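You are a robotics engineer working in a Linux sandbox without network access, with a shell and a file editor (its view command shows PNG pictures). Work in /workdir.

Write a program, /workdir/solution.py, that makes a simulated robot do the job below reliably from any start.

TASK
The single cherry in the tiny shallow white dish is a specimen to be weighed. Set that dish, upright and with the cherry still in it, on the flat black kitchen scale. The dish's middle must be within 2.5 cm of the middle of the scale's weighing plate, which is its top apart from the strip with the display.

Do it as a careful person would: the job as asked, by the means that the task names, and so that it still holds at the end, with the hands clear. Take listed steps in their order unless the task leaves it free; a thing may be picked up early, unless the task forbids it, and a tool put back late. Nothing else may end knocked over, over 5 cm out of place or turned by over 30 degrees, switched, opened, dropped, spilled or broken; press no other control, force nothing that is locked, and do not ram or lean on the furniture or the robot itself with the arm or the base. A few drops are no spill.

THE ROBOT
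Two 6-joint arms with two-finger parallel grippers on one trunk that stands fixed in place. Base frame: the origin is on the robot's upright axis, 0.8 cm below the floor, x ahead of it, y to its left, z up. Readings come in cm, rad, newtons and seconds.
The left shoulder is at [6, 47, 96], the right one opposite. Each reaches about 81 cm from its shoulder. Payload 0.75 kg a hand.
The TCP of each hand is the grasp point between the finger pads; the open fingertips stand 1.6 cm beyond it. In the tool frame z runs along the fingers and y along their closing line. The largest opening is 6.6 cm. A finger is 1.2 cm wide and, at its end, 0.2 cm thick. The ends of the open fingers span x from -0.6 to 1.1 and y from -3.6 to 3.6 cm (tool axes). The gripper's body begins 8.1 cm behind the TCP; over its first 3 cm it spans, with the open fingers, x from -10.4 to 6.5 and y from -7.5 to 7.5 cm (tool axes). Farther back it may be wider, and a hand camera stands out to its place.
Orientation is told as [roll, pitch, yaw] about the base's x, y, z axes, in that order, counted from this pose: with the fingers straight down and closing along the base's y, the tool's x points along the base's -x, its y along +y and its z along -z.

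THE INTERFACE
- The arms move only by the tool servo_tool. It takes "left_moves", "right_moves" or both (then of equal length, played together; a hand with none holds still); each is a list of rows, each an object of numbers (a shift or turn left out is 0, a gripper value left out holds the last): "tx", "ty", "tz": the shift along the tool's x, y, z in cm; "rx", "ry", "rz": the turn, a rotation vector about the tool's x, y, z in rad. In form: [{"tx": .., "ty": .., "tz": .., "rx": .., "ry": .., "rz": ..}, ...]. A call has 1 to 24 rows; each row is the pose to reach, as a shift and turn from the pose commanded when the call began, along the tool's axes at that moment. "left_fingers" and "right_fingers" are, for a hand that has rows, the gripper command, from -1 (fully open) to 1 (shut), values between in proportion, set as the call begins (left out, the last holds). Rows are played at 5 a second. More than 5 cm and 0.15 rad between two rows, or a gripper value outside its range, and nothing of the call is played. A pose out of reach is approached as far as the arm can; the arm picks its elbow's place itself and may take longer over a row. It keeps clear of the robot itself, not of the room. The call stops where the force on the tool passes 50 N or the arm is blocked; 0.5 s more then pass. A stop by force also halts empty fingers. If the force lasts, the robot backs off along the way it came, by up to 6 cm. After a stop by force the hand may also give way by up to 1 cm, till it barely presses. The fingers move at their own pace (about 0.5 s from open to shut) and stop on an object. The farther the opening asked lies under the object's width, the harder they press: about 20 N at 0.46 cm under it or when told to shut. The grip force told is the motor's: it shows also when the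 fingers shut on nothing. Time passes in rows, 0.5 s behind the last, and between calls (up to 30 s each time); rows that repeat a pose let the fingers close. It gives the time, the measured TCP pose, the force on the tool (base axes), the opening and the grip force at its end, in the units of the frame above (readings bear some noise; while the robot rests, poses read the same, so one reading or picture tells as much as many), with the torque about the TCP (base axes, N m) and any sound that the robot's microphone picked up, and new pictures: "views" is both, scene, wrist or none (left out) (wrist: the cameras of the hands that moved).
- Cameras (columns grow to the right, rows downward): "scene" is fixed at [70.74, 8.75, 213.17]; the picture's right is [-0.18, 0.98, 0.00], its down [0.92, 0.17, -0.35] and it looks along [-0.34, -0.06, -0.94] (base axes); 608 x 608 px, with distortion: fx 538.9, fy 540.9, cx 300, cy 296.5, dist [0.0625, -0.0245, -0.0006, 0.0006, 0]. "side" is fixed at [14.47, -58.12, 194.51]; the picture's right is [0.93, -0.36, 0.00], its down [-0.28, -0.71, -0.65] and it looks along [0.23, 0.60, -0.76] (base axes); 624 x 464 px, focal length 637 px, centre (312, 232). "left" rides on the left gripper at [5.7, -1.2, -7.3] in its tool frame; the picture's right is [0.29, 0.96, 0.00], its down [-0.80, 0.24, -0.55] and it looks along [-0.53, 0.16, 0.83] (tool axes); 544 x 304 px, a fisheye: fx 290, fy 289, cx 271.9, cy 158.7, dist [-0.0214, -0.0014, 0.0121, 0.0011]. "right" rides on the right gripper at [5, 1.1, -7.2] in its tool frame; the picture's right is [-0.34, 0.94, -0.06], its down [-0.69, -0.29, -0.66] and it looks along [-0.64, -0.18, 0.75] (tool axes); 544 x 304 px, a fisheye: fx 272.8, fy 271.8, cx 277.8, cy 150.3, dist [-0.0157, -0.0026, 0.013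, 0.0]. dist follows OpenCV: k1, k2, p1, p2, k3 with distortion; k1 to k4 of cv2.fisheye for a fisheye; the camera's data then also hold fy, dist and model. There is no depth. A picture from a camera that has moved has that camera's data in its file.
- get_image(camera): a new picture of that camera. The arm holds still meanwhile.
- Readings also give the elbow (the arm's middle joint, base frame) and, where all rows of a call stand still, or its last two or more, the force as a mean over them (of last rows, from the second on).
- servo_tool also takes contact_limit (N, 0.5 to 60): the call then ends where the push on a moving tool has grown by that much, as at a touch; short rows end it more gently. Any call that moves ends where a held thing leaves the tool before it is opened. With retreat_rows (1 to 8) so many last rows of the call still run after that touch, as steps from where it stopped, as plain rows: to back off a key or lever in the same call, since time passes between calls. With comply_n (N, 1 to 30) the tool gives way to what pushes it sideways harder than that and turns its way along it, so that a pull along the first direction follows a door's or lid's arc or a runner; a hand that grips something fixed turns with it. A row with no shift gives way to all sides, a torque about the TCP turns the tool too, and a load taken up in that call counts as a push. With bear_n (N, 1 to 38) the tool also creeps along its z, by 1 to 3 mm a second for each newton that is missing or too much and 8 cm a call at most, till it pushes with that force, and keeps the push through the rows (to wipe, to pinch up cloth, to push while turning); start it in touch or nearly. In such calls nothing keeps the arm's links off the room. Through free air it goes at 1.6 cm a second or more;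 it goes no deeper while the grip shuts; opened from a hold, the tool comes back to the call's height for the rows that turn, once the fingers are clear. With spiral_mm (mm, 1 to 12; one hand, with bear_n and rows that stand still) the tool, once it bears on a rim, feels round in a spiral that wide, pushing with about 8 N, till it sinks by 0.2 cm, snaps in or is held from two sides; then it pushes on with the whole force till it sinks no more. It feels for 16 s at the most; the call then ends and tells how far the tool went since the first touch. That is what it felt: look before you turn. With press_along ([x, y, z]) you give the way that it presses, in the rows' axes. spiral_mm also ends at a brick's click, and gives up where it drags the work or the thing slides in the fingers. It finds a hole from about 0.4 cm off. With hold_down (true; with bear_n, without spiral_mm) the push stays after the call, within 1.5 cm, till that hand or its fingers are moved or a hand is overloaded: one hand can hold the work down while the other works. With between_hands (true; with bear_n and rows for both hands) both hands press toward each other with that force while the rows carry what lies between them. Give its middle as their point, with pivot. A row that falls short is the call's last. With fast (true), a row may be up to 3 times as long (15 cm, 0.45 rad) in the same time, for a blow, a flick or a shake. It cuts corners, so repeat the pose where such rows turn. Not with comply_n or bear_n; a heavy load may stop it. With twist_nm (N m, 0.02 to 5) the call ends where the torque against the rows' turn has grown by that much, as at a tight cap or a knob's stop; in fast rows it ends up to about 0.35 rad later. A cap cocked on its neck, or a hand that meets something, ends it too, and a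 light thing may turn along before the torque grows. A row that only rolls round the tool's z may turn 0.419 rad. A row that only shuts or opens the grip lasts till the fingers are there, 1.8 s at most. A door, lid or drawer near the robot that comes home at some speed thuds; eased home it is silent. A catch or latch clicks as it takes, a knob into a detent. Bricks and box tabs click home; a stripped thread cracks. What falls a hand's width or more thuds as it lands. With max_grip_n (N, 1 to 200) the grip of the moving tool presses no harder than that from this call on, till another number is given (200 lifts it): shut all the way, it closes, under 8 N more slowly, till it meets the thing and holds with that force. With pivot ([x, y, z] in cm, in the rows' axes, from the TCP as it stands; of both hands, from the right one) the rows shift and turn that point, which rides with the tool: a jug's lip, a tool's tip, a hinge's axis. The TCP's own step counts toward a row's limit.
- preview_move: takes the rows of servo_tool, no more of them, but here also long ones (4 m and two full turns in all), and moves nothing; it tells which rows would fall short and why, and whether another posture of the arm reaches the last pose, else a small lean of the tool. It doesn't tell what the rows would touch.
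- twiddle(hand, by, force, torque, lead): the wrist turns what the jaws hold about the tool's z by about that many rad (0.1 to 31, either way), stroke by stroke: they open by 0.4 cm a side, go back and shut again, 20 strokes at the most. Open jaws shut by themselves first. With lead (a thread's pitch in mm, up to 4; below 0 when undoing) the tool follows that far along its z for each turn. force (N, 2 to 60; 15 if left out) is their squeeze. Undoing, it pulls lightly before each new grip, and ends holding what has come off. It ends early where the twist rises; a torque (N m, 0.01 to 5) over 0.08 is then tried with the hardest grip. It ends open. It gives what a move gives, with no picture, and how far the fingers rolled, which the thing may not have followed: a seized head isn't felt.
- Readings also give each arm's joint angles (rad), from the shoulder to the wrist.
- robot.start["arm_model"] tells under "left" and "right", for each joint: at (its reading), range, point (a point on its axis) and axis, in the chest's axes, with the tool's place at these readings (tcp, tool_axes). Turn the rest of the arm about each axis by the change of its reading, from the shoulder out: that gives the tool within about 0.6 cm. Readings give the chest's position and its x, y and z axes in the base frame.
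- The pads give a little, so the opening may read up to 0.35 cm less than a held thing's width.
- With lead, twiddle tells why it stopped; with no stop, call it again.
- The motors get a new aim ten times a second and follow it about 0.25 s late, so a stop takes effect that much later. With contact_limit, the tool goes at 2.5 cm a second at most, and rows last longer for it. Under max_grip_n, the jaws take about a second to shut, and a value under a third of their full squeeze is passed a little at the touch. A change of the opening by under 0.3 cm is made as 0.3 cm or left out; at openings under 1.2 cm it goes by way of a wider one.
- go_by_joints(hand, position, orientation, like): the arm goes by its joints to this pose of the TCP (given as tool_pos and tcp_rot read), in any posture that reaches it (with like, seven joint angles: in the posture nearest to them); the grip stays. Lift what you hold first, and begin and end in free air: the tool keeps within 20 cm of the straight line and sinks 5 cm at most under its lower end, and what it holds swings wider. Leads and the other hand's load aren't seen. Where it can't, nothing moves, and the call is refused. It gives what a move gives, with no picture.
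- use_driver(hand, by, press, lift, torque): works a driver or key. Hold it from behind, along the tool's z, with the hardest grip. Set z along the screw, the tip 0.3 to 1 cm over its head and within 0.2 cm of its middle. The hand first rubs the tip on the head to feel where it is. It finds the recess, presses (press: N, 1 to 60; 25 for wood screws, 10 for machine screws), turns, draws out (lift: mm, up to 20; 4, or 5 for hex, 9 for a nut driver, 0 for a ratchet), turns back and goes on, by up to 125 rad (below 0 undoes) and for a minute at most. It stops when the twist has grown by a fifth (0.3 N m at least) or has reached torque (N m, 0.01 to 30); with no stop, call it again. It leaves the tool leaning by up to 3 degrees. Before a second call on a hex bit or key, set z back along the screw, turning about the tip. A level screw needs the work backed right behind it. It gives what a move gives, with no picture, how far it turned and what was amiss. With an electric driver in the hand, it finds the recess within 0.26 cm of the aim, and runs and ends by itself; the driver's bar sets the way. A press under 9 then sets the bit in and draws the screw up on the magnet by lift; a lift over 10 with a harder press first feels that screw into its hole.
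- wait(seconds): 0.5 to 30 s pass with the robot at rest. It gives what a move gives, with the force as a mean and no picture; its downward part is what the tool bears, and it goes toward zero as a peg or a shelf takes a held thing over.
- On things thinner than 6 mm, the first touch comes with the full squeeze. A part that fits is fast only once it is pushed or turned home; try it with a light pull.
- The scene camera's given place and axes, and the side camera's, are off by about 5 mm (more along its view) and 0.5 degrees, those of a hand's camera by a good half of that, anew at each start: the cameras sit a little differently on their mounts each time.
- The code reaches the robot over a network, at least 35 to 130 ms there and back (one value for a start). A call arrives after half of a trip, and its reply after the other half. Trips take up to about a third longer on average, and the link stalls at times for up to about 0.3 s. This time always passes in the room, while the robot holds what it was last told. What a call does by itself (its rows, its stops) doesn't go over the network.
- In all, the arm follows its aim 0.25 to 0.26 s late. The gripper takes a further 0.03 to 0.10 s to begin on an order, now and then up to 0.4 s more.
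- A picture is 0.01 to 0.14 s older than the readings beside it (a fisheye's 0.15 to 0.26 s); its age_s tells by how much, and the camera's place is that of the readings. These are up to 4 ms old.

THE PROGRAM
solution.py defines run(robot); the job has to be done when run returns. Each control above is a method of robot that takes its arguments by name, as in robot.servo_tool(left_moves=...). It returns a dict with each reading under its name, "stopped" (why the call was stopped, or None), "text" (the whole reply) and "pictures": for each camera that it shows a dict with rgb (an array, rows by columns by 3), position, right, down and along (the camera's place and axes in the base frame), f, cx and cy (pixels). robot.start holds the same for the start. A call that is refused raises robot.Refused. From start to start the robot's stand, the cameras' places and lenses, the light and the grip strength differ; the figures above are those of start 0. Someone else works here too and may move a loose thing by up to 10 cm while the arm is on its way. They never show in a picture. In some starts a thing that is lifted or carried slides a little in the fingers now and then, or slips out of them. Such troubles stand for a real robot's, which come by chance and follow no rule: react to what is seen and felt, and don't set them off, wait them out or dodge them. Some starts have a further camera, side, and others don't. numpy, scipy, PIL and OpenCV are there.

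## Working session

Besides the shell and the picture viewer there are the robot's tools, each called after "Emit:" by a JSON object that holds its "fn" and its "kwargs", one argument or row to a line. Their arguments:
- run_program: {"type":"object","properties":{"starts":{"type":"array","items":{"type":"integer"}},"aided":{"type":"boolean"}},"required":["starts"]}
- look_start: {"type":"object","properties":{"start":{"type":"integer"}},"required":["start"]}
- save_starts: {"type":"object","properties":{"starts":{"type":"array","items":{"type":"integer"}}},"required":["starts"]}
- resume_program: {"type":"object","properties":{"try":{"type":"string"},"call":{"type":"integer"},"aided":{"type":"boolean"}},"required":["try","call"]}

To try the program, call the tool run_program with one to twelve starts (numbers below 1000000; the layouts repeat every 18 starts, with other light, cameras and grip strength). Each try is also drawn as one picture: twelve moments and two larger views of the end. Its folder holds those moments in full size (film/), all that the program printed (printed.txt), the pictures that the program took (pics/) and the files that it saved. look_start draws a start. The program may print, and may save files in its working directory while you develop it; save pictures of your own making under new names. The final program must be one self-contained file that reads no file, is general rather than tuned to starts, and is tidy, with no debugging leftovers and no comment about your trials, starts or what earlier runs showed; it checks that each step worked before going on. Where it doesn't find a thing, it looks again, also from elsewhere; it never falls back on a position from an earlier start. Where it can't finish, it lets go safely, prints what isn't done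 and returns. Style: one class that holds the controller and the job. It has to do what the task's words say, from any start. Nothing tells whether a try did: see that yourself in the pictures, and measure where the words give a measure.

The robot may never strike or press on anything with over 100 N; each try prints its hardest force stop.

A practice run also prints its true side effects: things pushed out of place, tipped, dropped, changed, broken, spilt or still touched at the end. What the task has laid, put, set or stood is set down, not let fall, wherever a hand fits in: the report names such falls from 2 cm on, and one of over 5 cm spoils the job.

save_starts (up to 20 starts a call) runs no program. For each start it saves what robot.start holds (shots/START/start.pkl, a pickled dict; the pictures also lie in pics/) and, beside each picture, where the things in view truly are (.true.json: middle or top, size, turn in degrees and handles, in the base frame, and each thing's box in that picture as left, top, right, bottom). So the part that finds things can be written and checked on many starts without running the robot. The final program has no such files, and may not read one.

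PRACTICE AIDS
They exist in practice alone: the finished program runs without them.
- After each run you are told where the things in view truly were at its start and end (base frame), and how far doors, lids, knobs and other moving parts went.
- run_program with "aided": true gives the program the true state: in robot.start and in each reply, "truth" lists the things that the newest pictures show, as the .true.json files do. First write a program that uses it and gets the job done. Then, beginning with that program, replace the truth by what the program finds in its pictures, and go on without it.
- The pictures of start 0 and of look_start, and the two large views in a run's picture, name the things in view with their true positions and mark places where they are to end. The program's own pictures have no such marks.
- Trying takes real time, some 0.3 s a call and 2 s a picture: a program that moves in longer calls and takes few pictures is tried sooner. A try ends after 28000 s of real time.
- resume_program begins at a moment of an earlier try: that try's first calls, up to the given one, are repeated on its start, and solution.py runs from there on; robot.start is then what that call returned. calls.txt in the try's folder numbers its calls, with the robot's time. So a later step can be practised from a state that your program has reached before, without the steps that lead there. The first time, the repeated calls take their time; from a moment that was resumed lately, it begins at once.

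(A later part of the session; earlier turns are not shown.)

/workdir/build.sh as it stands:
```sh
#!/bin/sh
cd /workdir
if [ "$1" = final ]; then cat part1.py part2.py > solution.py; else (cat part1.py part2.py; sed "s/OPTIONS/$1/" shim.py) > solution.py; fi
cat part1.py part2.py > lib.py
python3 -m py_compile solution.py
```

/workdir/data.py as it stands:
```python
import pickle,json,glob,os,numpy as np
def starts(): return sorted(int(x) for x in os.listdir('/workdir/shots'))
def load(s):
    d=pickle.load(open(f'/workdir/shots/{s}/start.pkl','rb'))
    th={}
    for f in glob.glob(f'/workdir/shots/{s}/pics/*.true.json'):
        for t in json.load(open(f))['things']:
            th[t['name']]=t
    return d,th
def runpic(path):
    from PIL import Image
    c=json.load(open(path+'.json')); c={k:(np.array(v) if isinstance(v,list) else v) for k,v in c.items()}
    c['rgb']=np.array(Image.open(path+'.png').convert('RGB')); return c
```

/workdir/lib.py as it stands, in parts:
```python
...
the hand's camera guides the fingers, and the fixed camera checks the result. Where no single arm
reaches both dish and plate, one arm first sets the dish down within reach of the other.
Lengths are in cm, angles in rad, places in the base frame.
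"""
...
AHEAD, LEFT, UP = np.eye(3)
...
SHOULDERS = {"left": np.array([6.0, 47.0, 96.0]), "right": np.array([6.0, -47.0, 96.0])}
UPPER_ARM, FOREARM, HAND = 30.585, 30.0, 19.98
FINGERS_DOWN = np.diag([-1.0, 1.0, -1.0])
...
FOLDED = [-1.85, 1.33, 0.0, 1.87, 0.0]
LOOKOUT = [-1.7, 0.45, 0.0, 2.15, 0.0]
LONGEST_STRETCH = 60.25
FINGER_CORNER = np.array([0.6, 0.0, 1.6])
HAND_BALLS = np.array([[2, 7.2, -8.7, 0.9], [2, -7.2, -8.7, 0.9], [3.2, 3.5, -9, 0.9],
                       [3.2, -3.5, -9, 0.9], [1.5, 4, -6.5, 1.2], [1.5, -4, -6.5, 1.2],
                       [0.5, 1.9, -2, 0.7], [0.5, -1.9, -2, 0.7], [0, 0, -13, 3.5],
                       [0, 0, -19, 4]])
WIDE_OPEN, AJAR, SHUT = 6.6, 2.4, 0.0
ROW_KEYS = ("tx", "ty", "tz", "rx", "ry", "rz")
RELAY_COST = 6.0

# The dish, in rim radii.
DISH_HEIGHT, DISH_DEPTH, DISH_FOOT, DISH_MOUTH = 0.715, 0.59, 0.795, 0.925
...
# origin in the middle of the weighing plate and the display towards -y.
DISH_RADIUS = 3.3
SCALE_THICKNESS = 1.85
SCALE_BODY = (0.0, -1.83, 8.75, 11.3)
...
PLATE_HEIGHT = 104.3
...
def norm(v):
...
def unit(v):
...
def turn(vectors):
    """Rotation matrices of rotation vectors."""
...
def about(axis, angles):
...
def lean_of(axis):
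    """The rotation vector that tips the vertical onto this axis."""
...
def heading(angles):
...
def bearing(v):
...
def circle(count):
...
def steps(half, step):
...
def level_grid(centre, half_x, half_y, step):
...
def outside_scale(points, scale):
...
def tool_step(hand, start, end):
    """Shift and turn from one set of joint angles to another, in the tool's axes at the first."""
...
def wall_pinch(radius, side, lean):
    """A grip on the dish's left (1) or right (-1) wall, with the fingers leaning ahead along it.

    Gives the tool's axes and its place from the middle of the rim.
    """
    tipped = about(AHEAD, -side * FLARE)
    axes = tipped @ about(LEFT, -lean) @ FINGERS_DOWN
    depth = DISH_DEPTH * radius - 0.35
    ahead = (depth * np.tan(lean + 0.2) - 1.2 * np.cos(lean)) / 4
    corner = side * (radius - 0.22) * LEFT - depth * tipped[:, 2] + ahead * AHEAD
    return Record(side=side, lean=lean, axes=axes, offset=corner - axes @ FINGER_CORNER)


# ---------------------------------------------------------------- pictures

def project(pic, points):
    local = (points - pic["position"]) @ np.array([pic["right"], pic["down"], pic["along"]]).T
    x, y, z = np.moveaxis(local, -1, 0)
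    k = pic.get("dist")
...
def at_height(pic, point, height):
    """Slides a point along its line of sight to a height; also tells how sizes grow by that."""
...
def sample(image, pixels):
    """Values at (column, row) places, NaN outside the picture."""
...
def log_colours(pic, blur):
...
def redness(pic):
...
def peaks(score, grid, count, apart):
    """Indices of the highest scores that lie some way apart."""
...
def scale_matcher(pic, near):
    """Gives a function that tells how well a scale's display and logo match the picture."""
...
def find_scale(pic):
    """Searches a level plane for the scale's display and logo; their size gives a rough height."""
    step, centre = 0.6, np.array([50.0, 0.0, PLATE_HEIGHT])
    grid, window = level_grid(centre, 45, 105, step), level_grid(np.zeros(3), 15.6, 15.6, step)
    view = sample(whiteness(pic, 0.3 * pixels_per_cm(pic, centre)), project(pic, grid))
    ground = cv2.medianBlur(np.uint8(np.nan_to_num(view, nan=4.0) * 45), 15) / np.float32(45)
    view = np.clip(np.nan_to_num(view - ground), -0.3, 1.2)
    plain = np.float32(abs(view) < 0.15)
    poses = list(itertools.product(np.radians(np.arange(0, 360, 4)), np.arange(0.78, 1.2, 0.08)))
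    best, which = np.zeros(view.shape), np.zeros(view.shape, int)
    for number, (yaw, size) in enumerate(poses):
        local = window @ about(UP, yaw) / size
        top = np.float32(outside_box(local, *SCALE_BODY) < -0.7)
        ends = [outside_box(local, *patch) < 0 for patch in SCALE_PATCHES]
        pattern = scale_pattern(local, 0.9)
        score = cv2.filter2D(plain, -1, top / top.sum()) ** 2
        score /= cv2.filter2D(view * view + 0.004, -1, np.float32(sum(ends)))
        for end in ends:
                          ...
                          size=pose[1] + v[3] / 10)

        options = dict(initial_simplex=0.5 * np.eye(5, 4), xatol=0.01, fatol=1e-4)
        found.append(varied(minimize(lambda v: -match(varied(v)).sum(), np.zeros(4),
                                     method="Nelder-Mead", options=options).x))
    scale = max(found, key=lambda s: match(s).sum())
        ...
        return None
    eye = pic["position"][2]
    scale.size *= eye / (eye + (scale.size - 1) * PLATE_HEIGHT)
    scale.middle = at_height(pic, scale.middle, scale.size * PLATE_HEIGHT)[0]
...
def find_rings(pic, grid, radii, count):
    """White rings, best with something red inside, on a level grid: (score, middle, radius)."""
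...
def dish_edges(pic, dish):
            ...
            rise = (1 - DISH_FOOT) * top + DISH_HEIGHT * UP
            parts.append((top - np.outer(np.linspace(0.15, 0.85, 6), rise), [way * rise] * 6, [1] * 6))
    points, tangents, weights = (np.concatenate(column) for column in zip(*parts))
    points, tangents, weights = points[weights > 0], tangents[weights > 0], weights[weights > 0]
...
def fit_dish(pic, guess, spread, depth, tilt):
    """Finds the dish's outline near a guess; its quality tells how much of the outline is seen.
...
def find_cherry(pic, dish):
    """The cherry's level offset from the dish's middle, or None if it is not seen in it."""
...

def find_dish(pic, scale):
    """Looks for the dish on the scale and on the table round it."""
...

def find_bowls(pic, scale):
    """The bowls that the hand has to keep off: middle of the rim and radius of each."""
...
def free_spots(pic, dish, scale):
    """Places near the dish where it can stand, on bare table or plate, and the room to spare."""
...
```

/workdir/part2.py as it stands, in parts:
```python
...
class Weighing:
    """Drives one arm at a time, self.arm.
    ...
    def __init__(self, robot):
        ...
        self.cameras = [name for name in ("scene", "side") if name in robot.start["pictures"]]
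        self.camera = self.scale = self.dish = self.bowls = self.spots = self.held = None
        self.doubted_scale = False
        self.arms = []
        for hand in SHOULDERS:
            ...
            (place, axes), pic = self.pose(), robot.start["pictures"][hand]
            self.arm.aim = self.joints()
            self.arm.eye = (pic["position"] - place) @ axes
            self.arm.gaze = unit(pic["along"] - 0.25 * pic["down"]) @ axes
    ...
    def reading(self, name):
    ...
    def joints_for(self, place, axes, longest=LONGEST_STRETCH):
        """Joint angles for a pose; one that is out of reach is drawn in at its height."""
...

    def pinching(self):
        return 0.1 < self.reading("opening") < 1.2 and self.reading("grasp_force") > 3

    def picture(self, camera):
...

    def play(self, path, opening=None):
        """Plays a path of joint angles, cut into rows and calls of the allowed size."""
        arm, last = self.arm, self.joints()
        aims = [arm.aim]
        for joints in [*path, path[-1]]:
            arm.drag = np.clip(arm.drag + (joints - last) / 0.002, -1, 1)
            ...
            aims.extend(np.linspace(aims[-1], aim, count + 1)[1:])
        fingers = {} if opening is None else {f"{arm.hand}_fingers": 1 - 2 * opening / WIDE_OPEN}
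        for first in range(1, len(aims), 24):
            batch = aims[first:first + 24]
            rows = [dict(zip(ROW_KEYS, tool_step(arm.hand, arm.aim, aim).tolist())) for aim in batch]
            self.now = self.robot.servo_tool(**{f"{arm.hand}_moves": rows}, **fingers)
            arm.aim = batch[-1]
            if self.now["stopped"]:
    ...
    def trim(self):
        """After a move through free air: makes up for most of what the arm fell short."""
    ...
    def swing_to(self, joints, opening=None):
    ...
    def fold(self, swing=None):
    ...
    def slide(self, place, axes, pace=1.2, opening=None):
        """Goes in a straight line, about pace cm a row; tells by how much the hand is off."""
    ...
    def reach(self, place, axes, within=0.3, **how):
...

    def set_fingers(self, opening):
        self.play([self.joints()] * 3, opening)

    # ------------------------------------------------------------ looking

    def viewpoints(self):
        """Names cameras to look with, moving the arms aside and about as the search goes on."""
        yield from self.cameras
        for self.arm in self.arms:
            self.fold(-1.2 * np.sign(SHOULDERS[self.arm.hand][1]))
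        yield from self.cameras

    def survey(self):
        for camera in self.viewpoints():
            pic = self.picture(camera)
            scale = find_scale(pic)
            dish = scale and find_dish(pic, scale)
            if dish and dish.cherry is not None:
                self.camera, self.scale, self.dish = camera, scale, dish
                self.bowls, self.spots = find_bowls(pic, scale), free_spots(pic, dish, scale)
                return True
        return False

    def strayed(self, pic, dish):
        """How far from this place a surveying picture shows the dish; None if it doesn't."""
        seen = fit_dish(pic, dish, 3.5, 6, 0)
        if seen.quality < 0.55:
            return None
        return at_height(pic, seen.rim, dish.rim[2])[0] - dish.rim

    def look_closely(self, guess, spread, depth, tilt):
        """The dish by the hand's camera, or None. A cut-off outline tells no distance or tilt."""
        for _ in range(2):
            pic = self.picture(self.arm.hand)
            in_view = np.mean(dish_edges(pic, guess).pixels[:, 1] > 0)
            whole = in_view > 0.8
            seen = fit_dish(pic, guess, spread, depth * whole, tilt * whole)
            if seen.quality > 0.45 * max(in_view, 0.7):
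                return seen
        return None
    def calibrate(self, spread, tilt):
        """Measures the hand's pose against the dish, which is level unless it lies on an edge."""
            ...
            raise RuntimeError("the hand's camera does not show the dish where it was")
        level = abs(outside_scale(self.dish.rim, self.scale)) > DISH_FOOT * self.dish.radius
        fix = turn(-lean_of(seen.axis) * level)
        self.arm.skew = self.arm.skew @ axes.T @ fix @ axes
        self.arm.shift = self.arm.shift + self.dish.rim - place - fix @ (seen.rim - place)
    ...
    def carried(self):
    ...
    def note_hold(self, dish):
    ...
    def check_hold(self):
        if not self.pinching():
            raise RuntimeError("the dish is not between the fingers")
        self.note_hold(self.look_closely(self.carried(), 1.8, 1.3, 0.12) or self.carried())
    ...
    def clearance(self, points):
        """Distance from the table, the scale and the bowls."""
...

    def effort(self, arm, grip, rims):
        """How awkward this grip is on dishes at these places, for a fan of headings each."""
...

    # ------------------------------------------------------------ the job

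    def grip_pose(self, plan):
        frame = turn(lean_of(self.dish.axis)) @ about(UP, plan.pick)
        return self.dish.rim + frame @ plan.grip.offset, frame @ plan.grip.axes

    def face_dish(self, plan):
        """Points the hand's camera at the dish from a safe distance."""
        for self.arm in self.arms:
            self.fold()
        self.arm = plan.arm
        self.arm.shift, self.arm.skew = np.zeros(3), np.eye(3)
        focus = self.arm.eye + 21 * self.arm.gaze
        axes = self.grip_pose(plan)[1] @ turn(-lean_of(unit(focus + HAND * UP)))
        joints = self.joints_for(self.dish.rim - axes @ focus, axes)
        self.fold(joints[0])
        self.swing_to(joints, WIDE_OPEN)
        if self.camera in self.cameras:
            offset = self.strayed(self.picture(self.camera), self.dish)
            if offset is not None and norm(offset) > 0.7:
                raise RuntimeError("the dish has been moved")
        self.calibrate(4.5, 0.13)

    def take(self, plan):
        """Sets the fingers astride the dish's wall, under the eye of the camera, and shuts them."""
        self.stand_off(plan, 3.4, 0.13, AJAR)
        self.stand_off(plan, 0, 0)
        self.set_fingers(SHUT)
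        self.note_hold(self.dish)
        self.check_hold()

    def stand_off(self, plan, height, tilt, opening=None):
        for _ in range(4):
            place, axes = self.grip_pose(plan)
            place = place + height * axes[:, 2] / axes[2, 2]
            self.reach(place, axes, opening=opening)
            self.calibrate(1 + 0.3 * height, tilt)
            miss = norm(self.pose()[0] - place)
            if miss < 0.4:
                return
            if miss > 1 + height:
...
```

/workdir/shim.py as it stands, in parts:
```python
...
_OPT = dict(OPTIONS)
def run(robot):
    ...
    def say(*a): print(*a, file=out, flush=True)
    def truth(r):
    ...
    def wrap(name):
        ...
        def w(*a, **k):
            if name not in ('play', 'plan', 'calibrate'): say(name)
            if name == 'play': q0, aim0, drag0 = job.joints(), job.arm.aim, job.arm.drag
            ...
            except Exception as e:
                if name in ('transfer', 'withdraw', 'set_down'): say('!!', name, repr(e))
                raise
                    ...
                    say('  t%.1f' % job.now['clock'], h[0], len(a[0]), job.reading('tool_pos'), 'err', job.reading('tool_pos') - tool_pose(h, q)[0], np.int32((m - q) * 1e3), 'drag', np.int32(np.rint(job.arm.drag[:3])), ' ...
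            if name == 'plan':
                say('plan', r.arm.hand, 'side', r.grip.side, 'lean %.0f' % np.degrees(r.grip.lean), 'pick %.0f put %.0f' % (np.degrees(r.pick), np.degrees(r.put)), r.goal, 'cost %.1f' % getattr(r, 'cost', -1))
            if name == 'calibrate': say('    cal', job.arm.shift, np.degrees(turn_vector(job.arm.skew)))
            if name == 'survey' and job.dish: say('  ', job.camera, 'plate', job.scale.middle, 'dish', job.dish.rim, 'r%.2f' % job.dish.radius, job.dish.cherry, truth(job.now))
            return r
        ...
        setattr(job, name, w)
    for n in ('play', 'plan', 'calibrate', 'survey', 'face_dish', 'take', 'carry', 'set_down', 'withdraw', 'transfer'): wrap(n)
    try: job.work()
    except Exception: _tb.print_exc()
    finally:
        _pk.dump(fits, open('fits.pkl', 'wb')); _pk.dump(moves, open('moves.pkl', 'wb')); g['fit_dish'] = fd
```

View /workdir/pics/sheet.png

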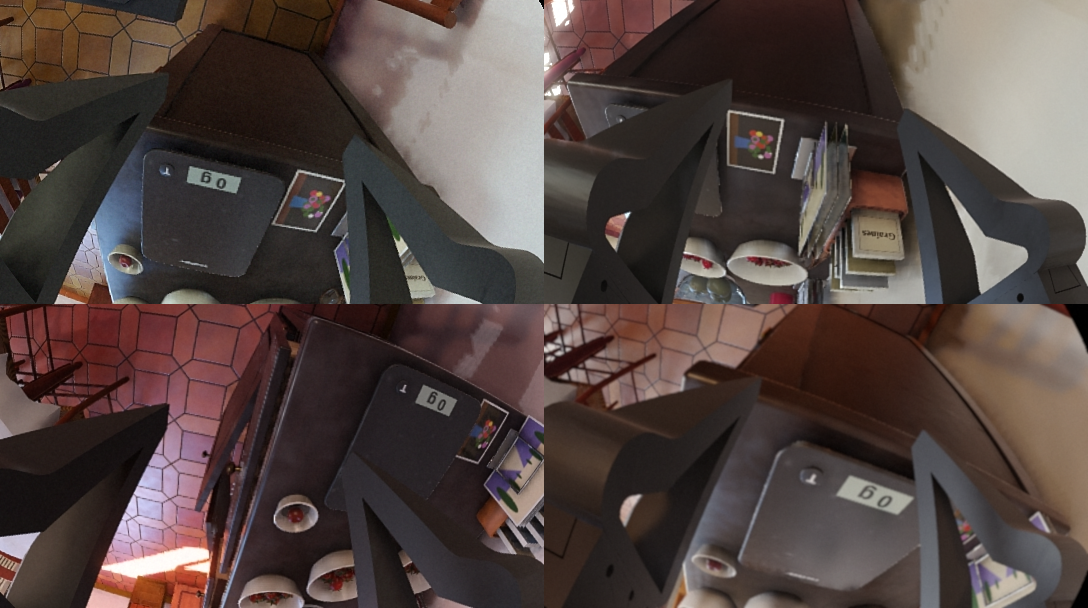

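```bash
cd /workdir && cp part1.py part1_v9.py && cp part2.py part2_v9.py && python3 - <<'E'
p=open('part1.py').read()
def rep(a,b):
    global p
    assert p.count(a)==1,(p.count(a),a)
    p=p.replace(a,b)
rep('''reaches both dish and plate, one arm first sets the dish down within reach of the other.
''','''reaches both dish and plate, one arm first sets the dish down within reach of the other. A cherry
that leaves the dish is laid back into it.
''')
rep("LOOKOUT = [-1.7, 0.45, 0.0, 2.15, 0.0]","LOOKOUT = [-1.7, 0.6, 0.0, 2.15, 0.0]")
rep("RELAY_COST = 6.0\n","LEANS = np.radians(np.arange(15, 60, 5))\nRELAY_COST, HIGHEST_COST = 6.0, 60.0\nFULL_GRIP, LIGHT_GRIP = 200, 4\n")
rep("DISH_RADIUS = 3.3\n","DISH_RADIUS, CHERRY_RADIUS = 3.3, 1.2\n")
rep('''    return Record(side=side, lean=lean, axes=axes, offset=corner - axes @ FINGER_CORNER)
''','''    return Record(side=side, lean=lean, axes=axes, offset=corner - axes @ FINGER_CORNER)


def fruit_pinch(lean):
    """A grip on the cherry with the fingertips: the tool's axes and its place from the middle."""
    axes = about(LEFT, -lean) @ FINGERS_DOWN
    return Record(side=0, lean=lean, axes=axes, offset=-axes[:, 2])
''')
rep('''    poses = list(itertools.product(np.radians(np.arange(0, 360, 4)), np.arange(0.78, 1.2, 0.08)))
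''','''    eye, extremes = pic["position"][2], np.array([0.87, 1.11])
    sizes = np.arange(*extremes * (eye - PLATE_HEIGHT) / (eye - extremes * PLATE_HEIGHT), 0.08)
    poses = list(itertools.product(np.radians(np.arange(0, 360, 4)), sizes))
''')
rep('''    eye = pic["position"][2]
    scale.size *=''','''    scale.size *=''')
rep('''            parts.append((top - np.outer(np.linspace(0.15, 0.85, 6), rise), [way * rise] * 6, [1] * 6))
''','''            flank = top - np.outer(np.linspace(0.15, 0.85, 6), rise)
            parts.append((flank, [way * rise] * 6, [1] * 6))
''')
old=p[p.index("def find_dish"):p.index("def find_bowls")]
rep(old,'''def find_stray(pic, before, scale):
    """A small red patch that an earlier picture lacks, where all round is unchanged; or None."""
    step, height = 0.3, (CHERRY_RADIUS - SCALE_THICKNESS) * scale.size
    grid = level_grid(scale.middle + height * UP, 40, 40, step)
    pixels = project(pic, grid)
    change = np.nan_to_num(sample(log_colours(pic, 0.8) - log_colours(before, 0.8), pixels))
    reddening = cv2.GaussianBlur(change[..., 0] - change[..., 1], (0, 0), 0.5 / step)
    around = cv2.medianBlur(np.uint8(np.minimum(norm(change), 1) * 255), 31) / 255
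    spot = next(peaks(reddening - around, grid, 1, 0))
    if reddening[spot] - around[spot] < 0.15:
        return None
    on_plate = at_height(pic, grid[spot], scale.middle[2] + CHERRY_RADIUS * scale.size)[0]
    return on_plate if outside_scale(on_plate, scale) < 0 else grid[spot]


def fit_cherry(pic, guess, radius):
    """The middle of the red ball nearest to a guess, its distance told by its width; or None."""
    step, sight = 0.05, guess - pic["position"]
    right = np.cross(sight, UP)
    frame = unit(np.array([right, np.cross(sight, right), sight]))
    grid = level_grid(np.zeros(3), 5, 5, step) @ frame + sight
    red = np.nan_to_num(sample(redness(pic), project(pic, pic["position"] + grid)))
    boxes = cv2.connectedComponentsWithStats(np.uint8(red > np.median(red) + 0.4))[2][1:] * step
    balls = [pic["position"] + (grid[0, 0] + [x + w / 2, y + 0.46 * w, 0] @ frame) * 2 * radius / w
             for x, y, w, h, _ in boxes if abs(w / radius - 2) < 0.45 and h > radius]
    return min(balls, key=lambda ball: norm(ball - guess), default=None)


def find_dish(pic, scale):
    """Looks for the dish on the scale, on the table round it, and leaning on the scale's edge."""
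    radius = DISH_RADIUS * scale.size
    on_plate = scale.middle[2] + DISH_HEIGHT * radius
    on_table = on_plate - SCALE_THICKNESS * scale.size
    grid = level_grid([*scale.middle[:2], on_table], 45, 45, 0.3)
    found = []
    for _, rim, seen in find_rings(pic, grid, radius * np.array([0.92, 1, 1.08]), 4):
        dish = fit_dish(pic, Record(rim=rim, axis=UP, radius=seen), 0.8, 10, 0)
        raised = outside_scale(at_height(pic, dish.rim, on_plate)[0], scale) < 0
        height = on_plate if raised else on_table
        if not raised and outside_scale(rim, scale) < 1.5 * radius:
            away = max(circle(36), key=lambda way: outside_scale(rim + way, scale))
            leaning = Record(rim=rim, axis=unit(UP + 0.45 * away), radius=radius)
            leaning = fit_dish(pic, leaning, 1.2, 6, 0.12)
            if leaning.quality > dish.quality + 0.05:
                dish, height = leaning, (on_plate + on_table) / 2
        dish.rim, growth = at_height(pic, dish.rim, height)
        dish.radius *= growth
        dish.cherry = find_cherry(pic, dish)
        if dish.quality > 0.65 and abs(dish.radius / radius - 1) < 0.15:
            found.append(dish)
    return max(found, key=lambda d: d.quality + (d.cherry is not None), default=None)


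''')
open('part1.py','w').write(p)

p=open('part2.py').read()
rep('''        self.camera = self.scale = self.dish = self.bowls = self.spots = self.held = None
        self.doubted_scale = False
''','''        self.camera = self.scale = self.dish = self.stray = self.bowls = self.spots = None
        self.held, self.doubted_scale = None, False
''')
rep('''            self.arm.aim = self.joints()
''','''            self.arm.aim, self.arm.opening = self.joints(), WIDE_OPEN
''')
rep('''    def pinching(self):
        return 0.1 < self.reading("opening") < 1.2 and self.reading("grasp_force") > 3
''','''    def holding(self, least=0.1, most=WIDE_OPEN):
        return self.arm.opening == SHUT and least < self.reading("opening") < most
''')
rep('''    def play(self, path, opening=None):''','''    def play(self, path, opening=None, squeeze=FULL_GRIP):''')
rep('''        arm, last = self.arm, self.joints()
        aims = [arm.aim]
''','''        arm, last = self.arm, self.joints()
        aims, fingers = [arm.aim], {}
''')
rep('''        fingers = {} if opening is None else {f"{arm.hand}_fingers": 1 - 2 * opening / WIDE_OPEN}
''','''        if opening is not None:
            arm.opening = opening
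            fingers = {f"{arm.hand}_fingers": 1 - 2 * opening / WIDE_OPEN, "max_grip_n": squeeze}
''')
rep('''            rows = [dict(zip(ROW_KEYS, tool_step(arm.hand, arm.aim, aim).tolist())) for aim in batch]
''','''            rows = [dict(zip(ROW_KEYS, tool_step(arm.hand, arm.aim, aim).tolist()))
                    for aim in batch]
''')
rep('''    def set_fingers(self, opening):
        self.play([self.joints()] * 3, opening)
''','''    def set_fingers(self, opening, squeeze=FULL_GRIP):
        self.play([self.joints()] * (3 if squeeze == FULL_GRIP else 12), opening, squeeze)
''')
old=p[p.index("    def viewpoints"):p.index("    def strayed")]
rep(old,'''    def viewpoints(self):
        """Names cameras to look with, moving the arms aside and about as the search goes on."""
        yield from self.cameras
        aside = {hand: -1.2 * np.sign(shoulder[1]) for hand, shoulder in SHOULDERS.items()}
        for self.arm in self.arms:
            self.attempt(self.fold, aside[self.arm.hand])
        yield from self.cameras
        for self.arm in self.arms:
            for part in (0.7, 0.3, -0.1, -0.5):
                if self.attempt(self.swing_to, np.r_[part * aside[self.arm.hand], LOOKOUT]):
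                    self.set_fingers(WIDE_OPEN)
                    yield self.arm.hand
            self.attempt(self.fold, aside[self.arm.hand])

    def survey(self):
        """Looks till scale, dish and cherry are seen; tells whether at least the first two were."""
        self.camera = None
        for camera in self.viewpoints():
            pic, stray = self.picture(camera), None
            scale = find_scale(pic)
            dish = scale and find_dish(pic, scale)
            if not dish:
                continue
            if dish.cherry is None and camera in self.cameras:
                stray = find_stray(pic, self.robot.start["pictures"][camera], scale)
            complete = dish.cherry is not None or stray is not None
            if complete or not self.camera:
                self.camera, self.scale, self.dish, self.stray = camera, scale, dish, stray
                self.bowls, self.spots = find_bowls(pic, scale), free_spots(pic, dish, scale)
            if complete:
                break
        return self.camera is not None

''')
rep('''        level = abs(outside_scale(self.dish.rim, self.scale)) > DISH_FOOT * self.dish.radius
        fix = turn(-lean_of(seen.axis) * level)
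''','''        level = self.dish.axis[2] > 0.99
        fix = turn(-lean_of(seen.axis) * level)
''')
rep('''        if not self.pinching():
            raise RuntimeError("the dish is not''','''        if not self.holding(most=1.2):
            raise RuntimeError("the dish is not''')
old=p[p.index("    def effort"):p.index("    # ------------------------------------------------------------ the job")]
rep(old,'''    def effort(self, arm, grip, places):
        """How awkward a grip is at the dish and at further places, for a fan of headings each."""
        fan, places = steps(1.0, 0.125), np.vstack([self.dish.rim, places])
        headings = bearing(places - SHOULDERS[arm.hand])[:, None] + fan
        balls = np.vstack([HAND_BALLS, [*(arm.eye - 0.7 * arm.gaze), 1.2]])
        balls = np.vstack([balls - [0, 0, back, 0] for back in (0, 5, 10)])
        local = grip.offset + np.vstack([-HAND * arm.skew[2], balls[:, :3]]) @ grip.axes.T
        points = local @ about(UP, -headings)
        points[0] = points[0] @ turn(-lean_of(self.dish.axis))
        points += places[:, None, None]
        stretch = norm(points[..., 0, :] - arm.shift - SHOULDERS[arm.hand] + UP)
        gap = (self.clearance(points[..., 1:, :]) - balls[:, 3]).min(-1)
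        cost = (0.1 * np.maximum(stretch - 56, 0) ** 2 + 2 * np.maximum(1.5 - gap, 0) ** 2
                + 20 * np.maximum(stretch - LONGEST_STRETCH, 0) + 20 * np.maximum(0.3 - gap, 0)
                + 2 * fan ** 2 + 6 * (grip.lean - 0.5) ** 2 + 0.7 * (grip.side * arm.eye[1] < 0))
        if self.dish.cherry is not None:
            crowding = heading(headings[0] + grip.side * np.pi / 2) @ self.dish.cherry
            cost[0] += 4 * np.maximum(crowding, 0) ** 2
        return cost.min(1), headings[np.arange(len(places)), cost.argmin(1)]

    def choose(self, grips, places, detours=0.0, favoured=None):
        """The easiest arm, grip and headings that serve both the dish and the first place.

        Any further places are stops on the way there, each at the cost of its detour.
        """
        options = list(itertools.product(self.arms, grips))
        costs, headings = map(np.array, zip(*[self.effort(*option, places) for option in options]))
        onward = np.r_[0, detours + (costs[:, 2:] + costs[:, 1:2]).min(0)]
        total = costs[:, :1] + costs[:, 1:] + onward
        total -= [[2.0 * (arm is favoured)] for arm, _ in options]
        option, goal = np.unravel_index(total.argmin(), total.shape)
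        arm, grip = options[option]
        return Record(arm=arm, grip=grip, goal=places[goal], cost=total.min(),
                      at_dish=headings[option, 0], at_goal=headings[option, goal + 1])

    def plan(self, favoured=None):
        """Chooses how the dish is taken and where its rim goes: over the plate, or on the way."""
        (spots, spare), radius = self.spots, self.dish.radius
        grips = [wall_pinch(radius, side, lean) for side in (1, -1) for lean in LEANS]
        rims = np.vstack([self.scale.middle, spots]) + DISH_HEIGHT * radius * UP
        direct = self.choose(grips, rims[:1], favoured=favoured)
        if direct.cost < RELAY_COST:
            return direct
        return self.choose(grips, rims, RELAY_COST + 3 / spare, favoured)

''')
p=p[:p.index("    # ------------------------------------------------------------ the job")]+'''    # ------------------------------------------------------------ the job

    def grip_pose(self, plan):
        frame = turn(lean_of(self.dish.axis)) @ about(UP, plan.at_dish)
        return self.dish.rim + frame @ plan.grip.offset, frame @ plan.grip.axes

    def face_dish(self, plan):
        """Points the hand's camera at the dish from a safe distance."""
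        if plan.cost > HIGHEST_COST:
            raise RuntimeError("no arm gets there")
        for self.arm in self.arms:
            self.fold()
        self.arm = plan.arm
        self.arm.shift, self.arm.skew = np.zeros(3), np.eye(3)
        focus = self.arm.eye + 21 * self.arm.gaze
        axes = self.grip_pose(plan)[1] @ turn(-lean_of(unit(focus + HAND * UP)))
        joints = self.joints_for(self.dish.rim - axes @ focus, axes)
        self.fold(joints[0])
        self.swing_to(joints, WIDE_OPEN)
        if self.camera in self.cameras:
            offset = self.offset_of(self.picture(self.camera), self.dish)
            if offset is not None and norm(offset) > 0.7:
                raise RuntimeError("the dish has been moved")
        self.calibrate(4.5, 0.13)

    def stand_off(self, plan, height, tilt, opening=None):
        """Lines the hand up with its grip, drawn back along the fingers by some height."""
        for _ in range(4):
            place, axes = self.grip_pose(plan)
            back = height * axes[:, 2] / (axes[:, 2] @ self.dish.axis)
            self.reach(place + back, axes, opening=opening)
            self.calibrate(1 + 0.3 * height, tilt)
            miss = norm(self.pose()[0] - self.grip_pose(plan)[0] - back)
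            if miss < 0.4:
                return
            if miss > 1 + height:
                break
        raise RuntimeError("the fingers did not come in line with the dish")

    def take(self, plan):
        """Sets the fingers astride the dish's wall, under the eye of the camera, and shuts them."""
        self.stand_off(plan, 3.4, 0.13, AJAR)
        self.stand_off(plan, 0, 0)
        self.set_fingers(SHUT)
        self.note_hold(self.dish)
        self.check_hold()

    def bring(self, rim, plan, direction, **how):
        """Levels the held dish and brings it to a place, higher by as much as it still slants."""
        axes = about(UP, direction) @ plan.grip.axes
        slant = lean_of(axes @ self.held.axis)
        axes = turn(-unit(slant) * min(norm(slant), 0.12)) @ axes
        rim = rim + DISH_FOOT * self.dish.radius * norm((axes @ self.held.axis)[:2]) * UP
        self.reach(rim - axes @ self.held.rim, axes, **how)
        self.check_hold()

    def carry(self, plan):
        """Carries the dish, just high enough to clear the scale, to a little above its goal."""
        height = self.scale.middle[2] + DISH_HEIGHT * self.dish.radius + 1.8
        over_home = np.r_[self.dish.rim[:2], height]
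        self.bring(over_home, plan, plan.at_dish, within=0.5, pace=0.8)
        self.bring(np.r_[plan.goal[:2], height], plan, plan.at_goal, within=0.6)
        if self.camera in self.cameras:
            pic = self.picture(self.camera)
            in_place = scale_matcher(pic, self.scale.middle)(self.scale).max() > 0.6
            if not in_place and not self.doubted_scale:
                self.doubted_scale = True
                self.bring(over_home, plan, plan.at_dish, within=0.6)
                raise RuntimeError("the scale is not seen where it was")
            offset = self.offset_of(pic, self.carried())
            if offset is not None:
                self.arm.shift = self.arm.shift + offset
        self.bring(plan.goal + 0.6 * UP, plan, plan.at_goal, within=0.4, pace=0.6)

    def transfer(self):
        self.face_dish(self.plan())
        plan = self.plan(self.arm)
        if plan.arm is self.arm:
            self.take(plan)
            self.carry(plan)

    def fetch_cherry(self):
        """Picks the stray cherry up with a light grip and holds it low over the dish's middle."""
        plan = self.choose([fruit_pinch(lean) for lean in LEANS], [self.stray])
        self.face_dish(plan)
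        self.stand_off(plan, 6, 0.13, 4.2)
        cherry, frame = self.stray, about(UP, plan.at_goal)
        offset, axes = frame @ plan.grip.offset, frame @ plan.grip.axes
        for height in (8, 4, 2):
            self.reach(cherry + offset + height * axes[:, 2] / axes[2, 2], axes)
            cherry = fit_cherry(self.picture(self.arm.hand), cherry, CHERRY_RADIUS * self.scale.size)
            if cherry is None:
                raise RuntimeError("the hand's camera does not show the cherry where it was")
        self.reach(cherry + offset, axes)
        self.set_fingers(SHUT, LIGHT_GRIP)
        over_dish, dish_axes = self.grip_pose(plan)
        for pose in ((np.r_[(cherry + offset)[:2], over_dish[2] + 2], axes),
                     (over_dish + 2 * UP, dish_axes), (over_dish, dish_axes)):
            if not self.holding(1.5, 3.0):
                raise RuntimeError("the cherry is not between the fingers")
            self.reach(*pose)

    def set_down(self):
        """Lowers the hand until it stays behind its command, as its load has come to stand."""
        place, axes = self.pose()
        for depth in np.arange(0.5, 8, 0.5):
            if not self.holding() or self.slide(place - depth * UP, axes)[2] > 0.7:
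                return
        raise RuntimeError("nothing was felt under the load")

    def withdraw(self):
        """Opens the fingers a little, draws them out in their own plane and folds the arm."""
        if self.arm.opening == SHUT:
            self.set_fingers(float(np.clip(self.reading("opening") + 0.8, 1.5, WIDE_OPEN)))
        place, axes = self.pose()
        if place[2] < self.scale.middle[2] + 8:
            place = place + 4 * unit(UP - axes[2, 1] * axes[:, 1] - axes[:, 2])
            self.reach(place, axes, within=1.0, pace=0.8)
            self.reach(place - 8 * axes[:, 2] + 2 * UP, axes, within=2.0, pace=2.0)
        self.fold()

    def attempt(self, step, *arguments):
        try:
            step(*arguments)
            return True
        except (RuntimeError, self.robot.Refused) as trouble:
            print(f"Trouble in {step.__name__}: {trouble}.")
            return False

    def work(self):
        """Looks, does what is still to do and looks again; gives the outcome in words."""
        for rounds_left in reversed(range(9)):
            if not self.survey():
                return "Not done: the scale and the dish are not to be seen."
            miss = norm((self.dish.rim - self.scale.middle)[:2])
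            if not rounds_left or (miss < 1.7 and self.stray is None):
                break
            self.attempt(self.transfer if self.stray is None else self.fetch_cherry)
            self.attempt(self.set_down)
            if not self.attempt(self.withdraw):
                self.attempt(self.withdraw)
        filled = self.dish.cherry is not None
        return (f"{'Done' if filled and miss < 2.5 else 'Not done'}: the dish is {miss:.1f} cm "
                f"from the middle of the plate, {'with' if filled else 'without'} its cherry.")


def run(robot):
    print(Weighing(robot).work())
'''
rep("def strayed(self","def offset_of(self")
open('part2.py','w').write(p)

s=open('shim.py').read()
s=s.replace("if name == 'plan':\n","if name == 'choose':\n").replace("('play', 'plan', 'calibrate'): say","('play', 'choose', 'calibrate'): say").replace("r.pick","r.at_dish").replace("r.put","r.at_goal")
s=s.replace("for n in ('play', 'plan',","for n in ('play', 'choose', 'fetch_cherry',").replace("if name in ('transfer',","if name in ('transfer', 'fetch_cherry',")
s=s.replace("job.dish.cherry, truth","job.dish.axis, 'q%.2f' % job.dish.quality, job.dish.cherry, job.stray, truth")
s=s.replace("    try: job.work()\n","""    fc = g['fit_cherry']
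    def fitc(pic, guess, r):
        f = fc(pic, guess, r); say('    cherry', guess, f, truth(job.now)); return f
    g['fit_cherry'] = fitc
    mode = _OPT.get('mode')
    if mode == 'mix': mode = ('lean', 'spill', 'drop', 'spill2')[int(robot.start['pictures']['scene']['position'][0] * 100) % 4]
    if mode == 'blind': job.cameras = []
    elif mode:
        carry = job.carry; rng = np.random.default_rng(int(robot.start['pictures']['scene']['position'][0] * 100)); say('mode', mode); print('test:', mode)
        def once(plan):
            job.carry = carry
            h = job.scale.middle[2] + DISH_HEIGHT * job.dish.radius + 1.8; home = np.r_[job.dish.rim[:2], h]; goal = np.r_[job.scale.middle[:2], h]
            job.bring(home, plan, plan.at_dish, within=0.5, pace=0.8)
            if mode in ('lean', 'drop'):
                want = rng.uniform(0.5, 1.8) if mode == 'lean' else rng.uniform(-3, 4)
                P = np.linspace(home, goal, 60); p = P[abs(outside_scale(P, job.scale) - want).argmin()]
                job.bring(p, plan, plan.at_dish, within=0.4); job.set_fingers(3.0)
            else:
                if mode == 'spill2': job.bring((home + 2 * goal) / 3, plan, plan.at_dish, within=0.6)
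                place, axes = job.pose(); d = job.carried(); R = turn(heading(plan.at_dish) * plan.grip.side * 1.25)
                job.slide(d.rim + R @ (place - d.rim) + (0 if mode == 'spill2' else -1.5) * UP, R @ axes, pace=0.8); job.set_fingers(SHUT); job.slide(place, axes); job.trim(); job.check_hold()
                carry(plan)
        job.carry = once
    try: print(job.work())
""")
s=s.replace("g['fit_dish'] = fd\n","g['fit_dish'] = fd; g['fit_cherry'] = fc\n") if s.rstrip().endswith("g['fit_dish'] = fd") else s
open('shim.py','w').write(s)
E
./build.sh "mode='mix'"; tail -3 shim.py; awk 'length>100' lib.py
export OMP_NUM_THREADS=1 OPENBLAS_NUM_THREADS=1
cat > t8.py <<'E'
import sys,glob
from data import *; from lib import *
np.set_printoptions(precision=2,suppress=True,linewidth=200)
import re
for r in sorted(glob.glob(sys.argv[1])):
    l=[x for x in open(r+'/dev.txt') if 'plate [' in x][0]; m=np.array(re.search(r'plate \[([^]]*)\]',l)[1].split(),float)
    sc=Record(middle=m,size=m[2]/PLATE_HEIGHT,yaw=0); line=r
    for cam in ('scene','side'):
        ps=sorted(glob.glob(f'{r}/pics/*_{cam}.png'))
        if len(ps)<2: continue
        before,pic=runpic(ps[0][:-4]),runpic(ps[-1][:-4])
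        step=.3; grid=level_grid(m-.65*UP,40,40,step); pixels=project(pic,grid)
        change = np.nan_to_num(sample(log_colours(pic, 0.8) - log_colours(before, 0.8), pixels))
        red = cv2.GaussianBlur(change[..., 0] - change[..., 1], (0, 0), 0.5 / step)
        around = cv2.medianBlur(np.uint8(np.minimum(norm(change), 1) * 255), 31) / 255
        i=next(peaks(red-around,grid,1,0)); line+=f' {cam} {red[i]:.2f} {around[i]:.2f} {grid[i]} {find_stray(pic,before,sc)}'
    print(line)
E
python3 t8.py 'runs/00[79]_*'
```

```text
    except Exception: _tb.print_exc()
    finally:
        _pk.dump(fits, open('fits.pkl', 'wb')); _pk.dump(moves, open('moves.pkl', 'wb')); g['fit_dish'] = fd; g['fit_cherry'] = fc
            cherry = fit_cherry(self.picture(self.arm.hand), cherry, CHERRY_RADIUS * self.scale.size)
runs/007_start0 scene 0.60 0.38 [ 53.74  -0.85 108.16] [ 54.05  -0.67 110.06]
runs/007_start1 scene 0.72 0.11 [  0.91  82.09 103.26] [  0.91  82.09 103.26]
runs/007_start11 scene 0.54 0.01 [ 42.35  54.5  108.18] [ 42.35  54.5  108.15]
runs/007_start14 scene 0.53 0.47 [ 58.78   9.   108.03] None
runs/007_start15 scene 0.62 0.27 [ 54.57   0.68 104.51] [ 54.83   0.86 106.37]
runs/007_start16 scene 0.37 0.02 [ 34.85  54.73 108.47] [ 34.85  55.03 108.44]
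runs/007_start17 scene 0.56 0.32 [ 53.81  -3.56 108.5 ] [ 53.72  -3.15 110.41]
runs/007_start3 scene 0.78 0.09 [  7.98  79.17 103.53] [  7.98  78.87 103.53]
runs/007_start5 scene 0.60 0.22 [  7.62  92.48 106.39] [  7.62  92.48 106.37]
runs/007_start6 scene 0.60 0.17 [62.47 12.7  97.12] [62.67 12.2  98.89]
runs/007_start8 scene 0.40 0.09 [ 32.16  51.17 108.02] [ 32.16  51.17 107.99] side 0.47 0.11 [ 49.86  -4.93 108.02] [ 49.86  -4.93 107.99]
runs/007_start9 scene 0.60 0.15 [26.53 39.96 93.09] [26.53 39.96 93.16]
runs/009_start18 scene 0.56 0.44 [ 55.78  -0.9  107.84] None
runs/009_start19 scene 0.13 0.06 [ 57.88  95.37 104.13] None
runs/009_start20 scene 0.63 0.00 [ 36.9   56.62 103.9 ] [ 36.9   56.62 103.9 ]
runs/009_start21 scene 0.64 0.08 [ 28.46  45.96 103.72] [ 28.46  45.96 103.72]
runs/009_start22 scene 0.84 0.59 [ 25.58  60.23 103.63] [ 25.58  60.23 103.63]
runs/009_start23 scene 0.52 0.10 [  4.94  88.67 106.24] [  4.94  88.67 106.22]
runs/009_start24 scene 0.55 0.24 [63.02 14.08 97.07] [62.99 13.47 98.84]
runs/009_start25 scene 0.26 0.04 [25.5  19.03 95.87] [25.5  19.03 95.92]
runs/009_start26 scene 0.56 0.41 [ 55.38  17.89 108.11] [ 55.46  17.74 110.01]
runs/009_start27 scene 0.48 0.24 [40.97 57.   93.56] [41.51 55.71 95.29]
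runs/009_start28 scene 0.96 0.08 [ 40.95  57.3  107.47] [ 40.95  57.3  107.45]
runs/009_start29 scene 0.82 0.17 [ 35.71  58.82 108.26] [ 35.71  58.82 108.23]
```

```bash
cd /workdir && python3 - <<'E'
p=open('part1.py').read()
old=p[p.index("def find_stray"):p.index("def fit_cherry")]
p=p.replace(old,'''def find_stray(pic, before, scale):
    """A lone red patch that an earlier picture lacks, where all round is unchanged; or None."""
    step, height = 0.3, (CHERRY_RADIUS - SCALE_THICKNESS) * scale.size
    grid = level_grid(scale.middle + height * UP, 36, 36, step)
    now, then = (cv2.blur(np.nan_to_num(sample(log_colours(each, 0.8), project(pic, grid))), (5, 5))
                 for each in (pic, before))
    red = now[..., 0] - now[..., 1]
    ring = np.uint8(abs(norm(level_grid(np.zeros(3), 3, 3, step)) - 2.6) < step)
    excess = red - np.maximum(then[..., 0] - then[..., 1], cv2.dilate(red, ring))
    score = excess - cv2.medianBlur(np.uint8(np.minimum(norm(now - then), 1) * 100), 31) / 200
    if score.max() < 0.15:
        return None
    spot = grid.reshape(-1, 3)[score.argmax()]
    on_plate = at_height(pic, spot, scale.middle[2] + CHERRY_RADIUS * scale.size)[0]
    return on_plate if outside_scale(on_plate, scale) < 0 else spot


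''')
open('part1.py','w').write(p)
p=open('part2.py').read()
p=p.replace('''            cherry = fit_cherry(self.picture(self.arm.hand), cherry, CHERRY_RADIUS * self.scale.size)
''','''            pic = self.picture(self.arm.hand)
            cherry = fit_cherry(pic, cherry, CHERRY_RADIUS * self.scale.size)
''')
open('part2.py','w').write(p)
E
./build.sh "mode='mix'"
export OMP_NUM_THREADS=1 OPENBLAS_NUM_THREADS=1
cat > t8.py <<'E'
import sys,glob,re,inspect,lib
from data import *; from lib import *
np.set_printoptions(precision=1,suppress=True,linewidth=200)
exec(inspect.getsource(lib.find_stray).replace("    if score.max() < 0.15","    far=score*(norm(grid-scale.middle)>5); print(' in %.2f far %.2f'%(score.max(),far.max()),grid.reshape(-1,3)[far.argmax()],end='')\n    if score.max() < 0.15"))
for r in sorted(glob.glob(sys.argv[1])):
    l=[x for x in open(r+'/dev.txt') if 'plate [' in x][0]; m=np.array(re.search(r'plate \[([^]]*)\]',l)[1].split(),float)
    sc=Record(middle=m,size=m[2]/PLATE_HEIGHT,yaw=0); print(r,end='')
    for cam in ('scene','side'):
        ps=sorted(glob.glob(f'{r}/pics/*_{cam}.png'))
        if len(ps)>1: find_stray(runpic(ps[-1][:-4]),runpic(ps[0][:-4]),sc)
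    print()
E
python3 t8.py 'runs/00[79]_*'; cat t5.py
```

```text
runs/007_start0 in 0.48 far 0.01 [ 44.7  33.6 108.1]
runs/007_start1 in 0.37 far 0.02 [ 66.6  79.1 103.3]
runs/007_start11 in 0.49 far 0.01 [ 68.5 -14.8 108.2]
runs/007_start14 in 0.30 far 0.02 [ 72.3 -13.5 108. ]
runs/007_start15 in 0.56 far 0.02 [ 56.4 -25.7 104.5]
runs/007_start16 in 0.40 far 0.03 [ 69.3  35.5 108.4]
runs/007_start17 in 0.40 far 0.03 [ 56.8 -24.  108.5]
runs/007_start3 in 0.67 far 0.02 [ 12.5  66.9 103.5]
runs/007_start5 in 0.24 far 0.06 [ 58.6  94.6 106.4]
runs/007_start6 in 0.56 far 0.01 [57.4 41.5 97.2]
runs/007_start8 in 0.12 far 0.12 [ 49.   -4.9 108. ] in 0.30 far 0.30 [ 49.6  -4.9 108. ]
runs/007_start9 in 0.43 far 0.07 [63.7 59.5 93.2]
runs/009_start18 in 0.39 far 0.03 [ 63.   19.8 107.8]
runs/009_start19 in 0.24 far 0.08 [ 56.7  94.2 104.1]
runs/009_start20 in 0.51 far 0.04 [ 37.8  56.3 103.9]
runs/009_start21 in 0.45 far 0.03 [ 70.5  60.1 103.7]
runs/009_start22 in 0.24 far 0.01 [ 54.4 -13.  103.6]
runs/009_start23 in 0.53 far 0.04 [ 15.1  84.8 106.2]
runs/009_start24 in 0.50 far 0.03 [93.  12.9 97.1]
runs/009_start25 in 0.32 far 0.01 [ 38.4 -34.7  95.9]
runs/009_start26 in 0.37 far 0.02 [ 41.3 -16.3 108.1]
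runs/009_start27 in 0.35 far 0.03 [26.6 47.1 93.6]
runs/009_start28 in 0.41 far 0.03 [ 76.9   1.8 107.4]
runs/009_start29 in 0.49 far 0.02 [ 38.4  24.3 108.2]
from data import *; from lib import *; import time,sys
from multiprocessing import Pool
np.set_printoptions(precision=1,suppress=True,linewidth=200)
class R:
    def __init__(s,d): s.start=d
    def get_image(s,camera): return s.start
def one(s):
    cv2.setNumThreads(1)
    d,th=load(s); j=Weighing(R(d)); j.viewpoints=lambda: iter(j.cameras)
    if not j.survey(): return f'{s} not found'
    t=time.time()
    try: p=j.plan()
    except RuntimeError as e: return f'{s} {e}'
    t=time.time()-t; S=SHOULDERS[p.arm.hand]
    st=[norm(r+about(UP,h)@(p.grip.offset-HAND*p.grip.axes[:,2])-S) for r,h in((j.dish.rim,p.pick),(p.goal+2.3*UP,p.put))]
    return f'{s} {j.camera} dz{j.scale.middle[2]-th["kitchen scale pan"]["top"][2]:.1f} {p.arm.hand} side{p.grip.side} lean{np.degrees(p.grip.lean):.0f} fan {np.degrees([p.pick-bearing(j.dish.rim-S),p.put-bearing(p.goal-S)])} stretch {np.array(st)} goal {(p.goal-j.scale.middle)@about(UP,j.scale.yaw)} cost {p.cost:.1f} t{t:.1f}'
if __name__=='__main__':
    for l in Pool(2).imap(one,[int(a) for a in sys.argv[1:]] or sorted(starts(),key=lambda s:s%18)): print(l)
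```

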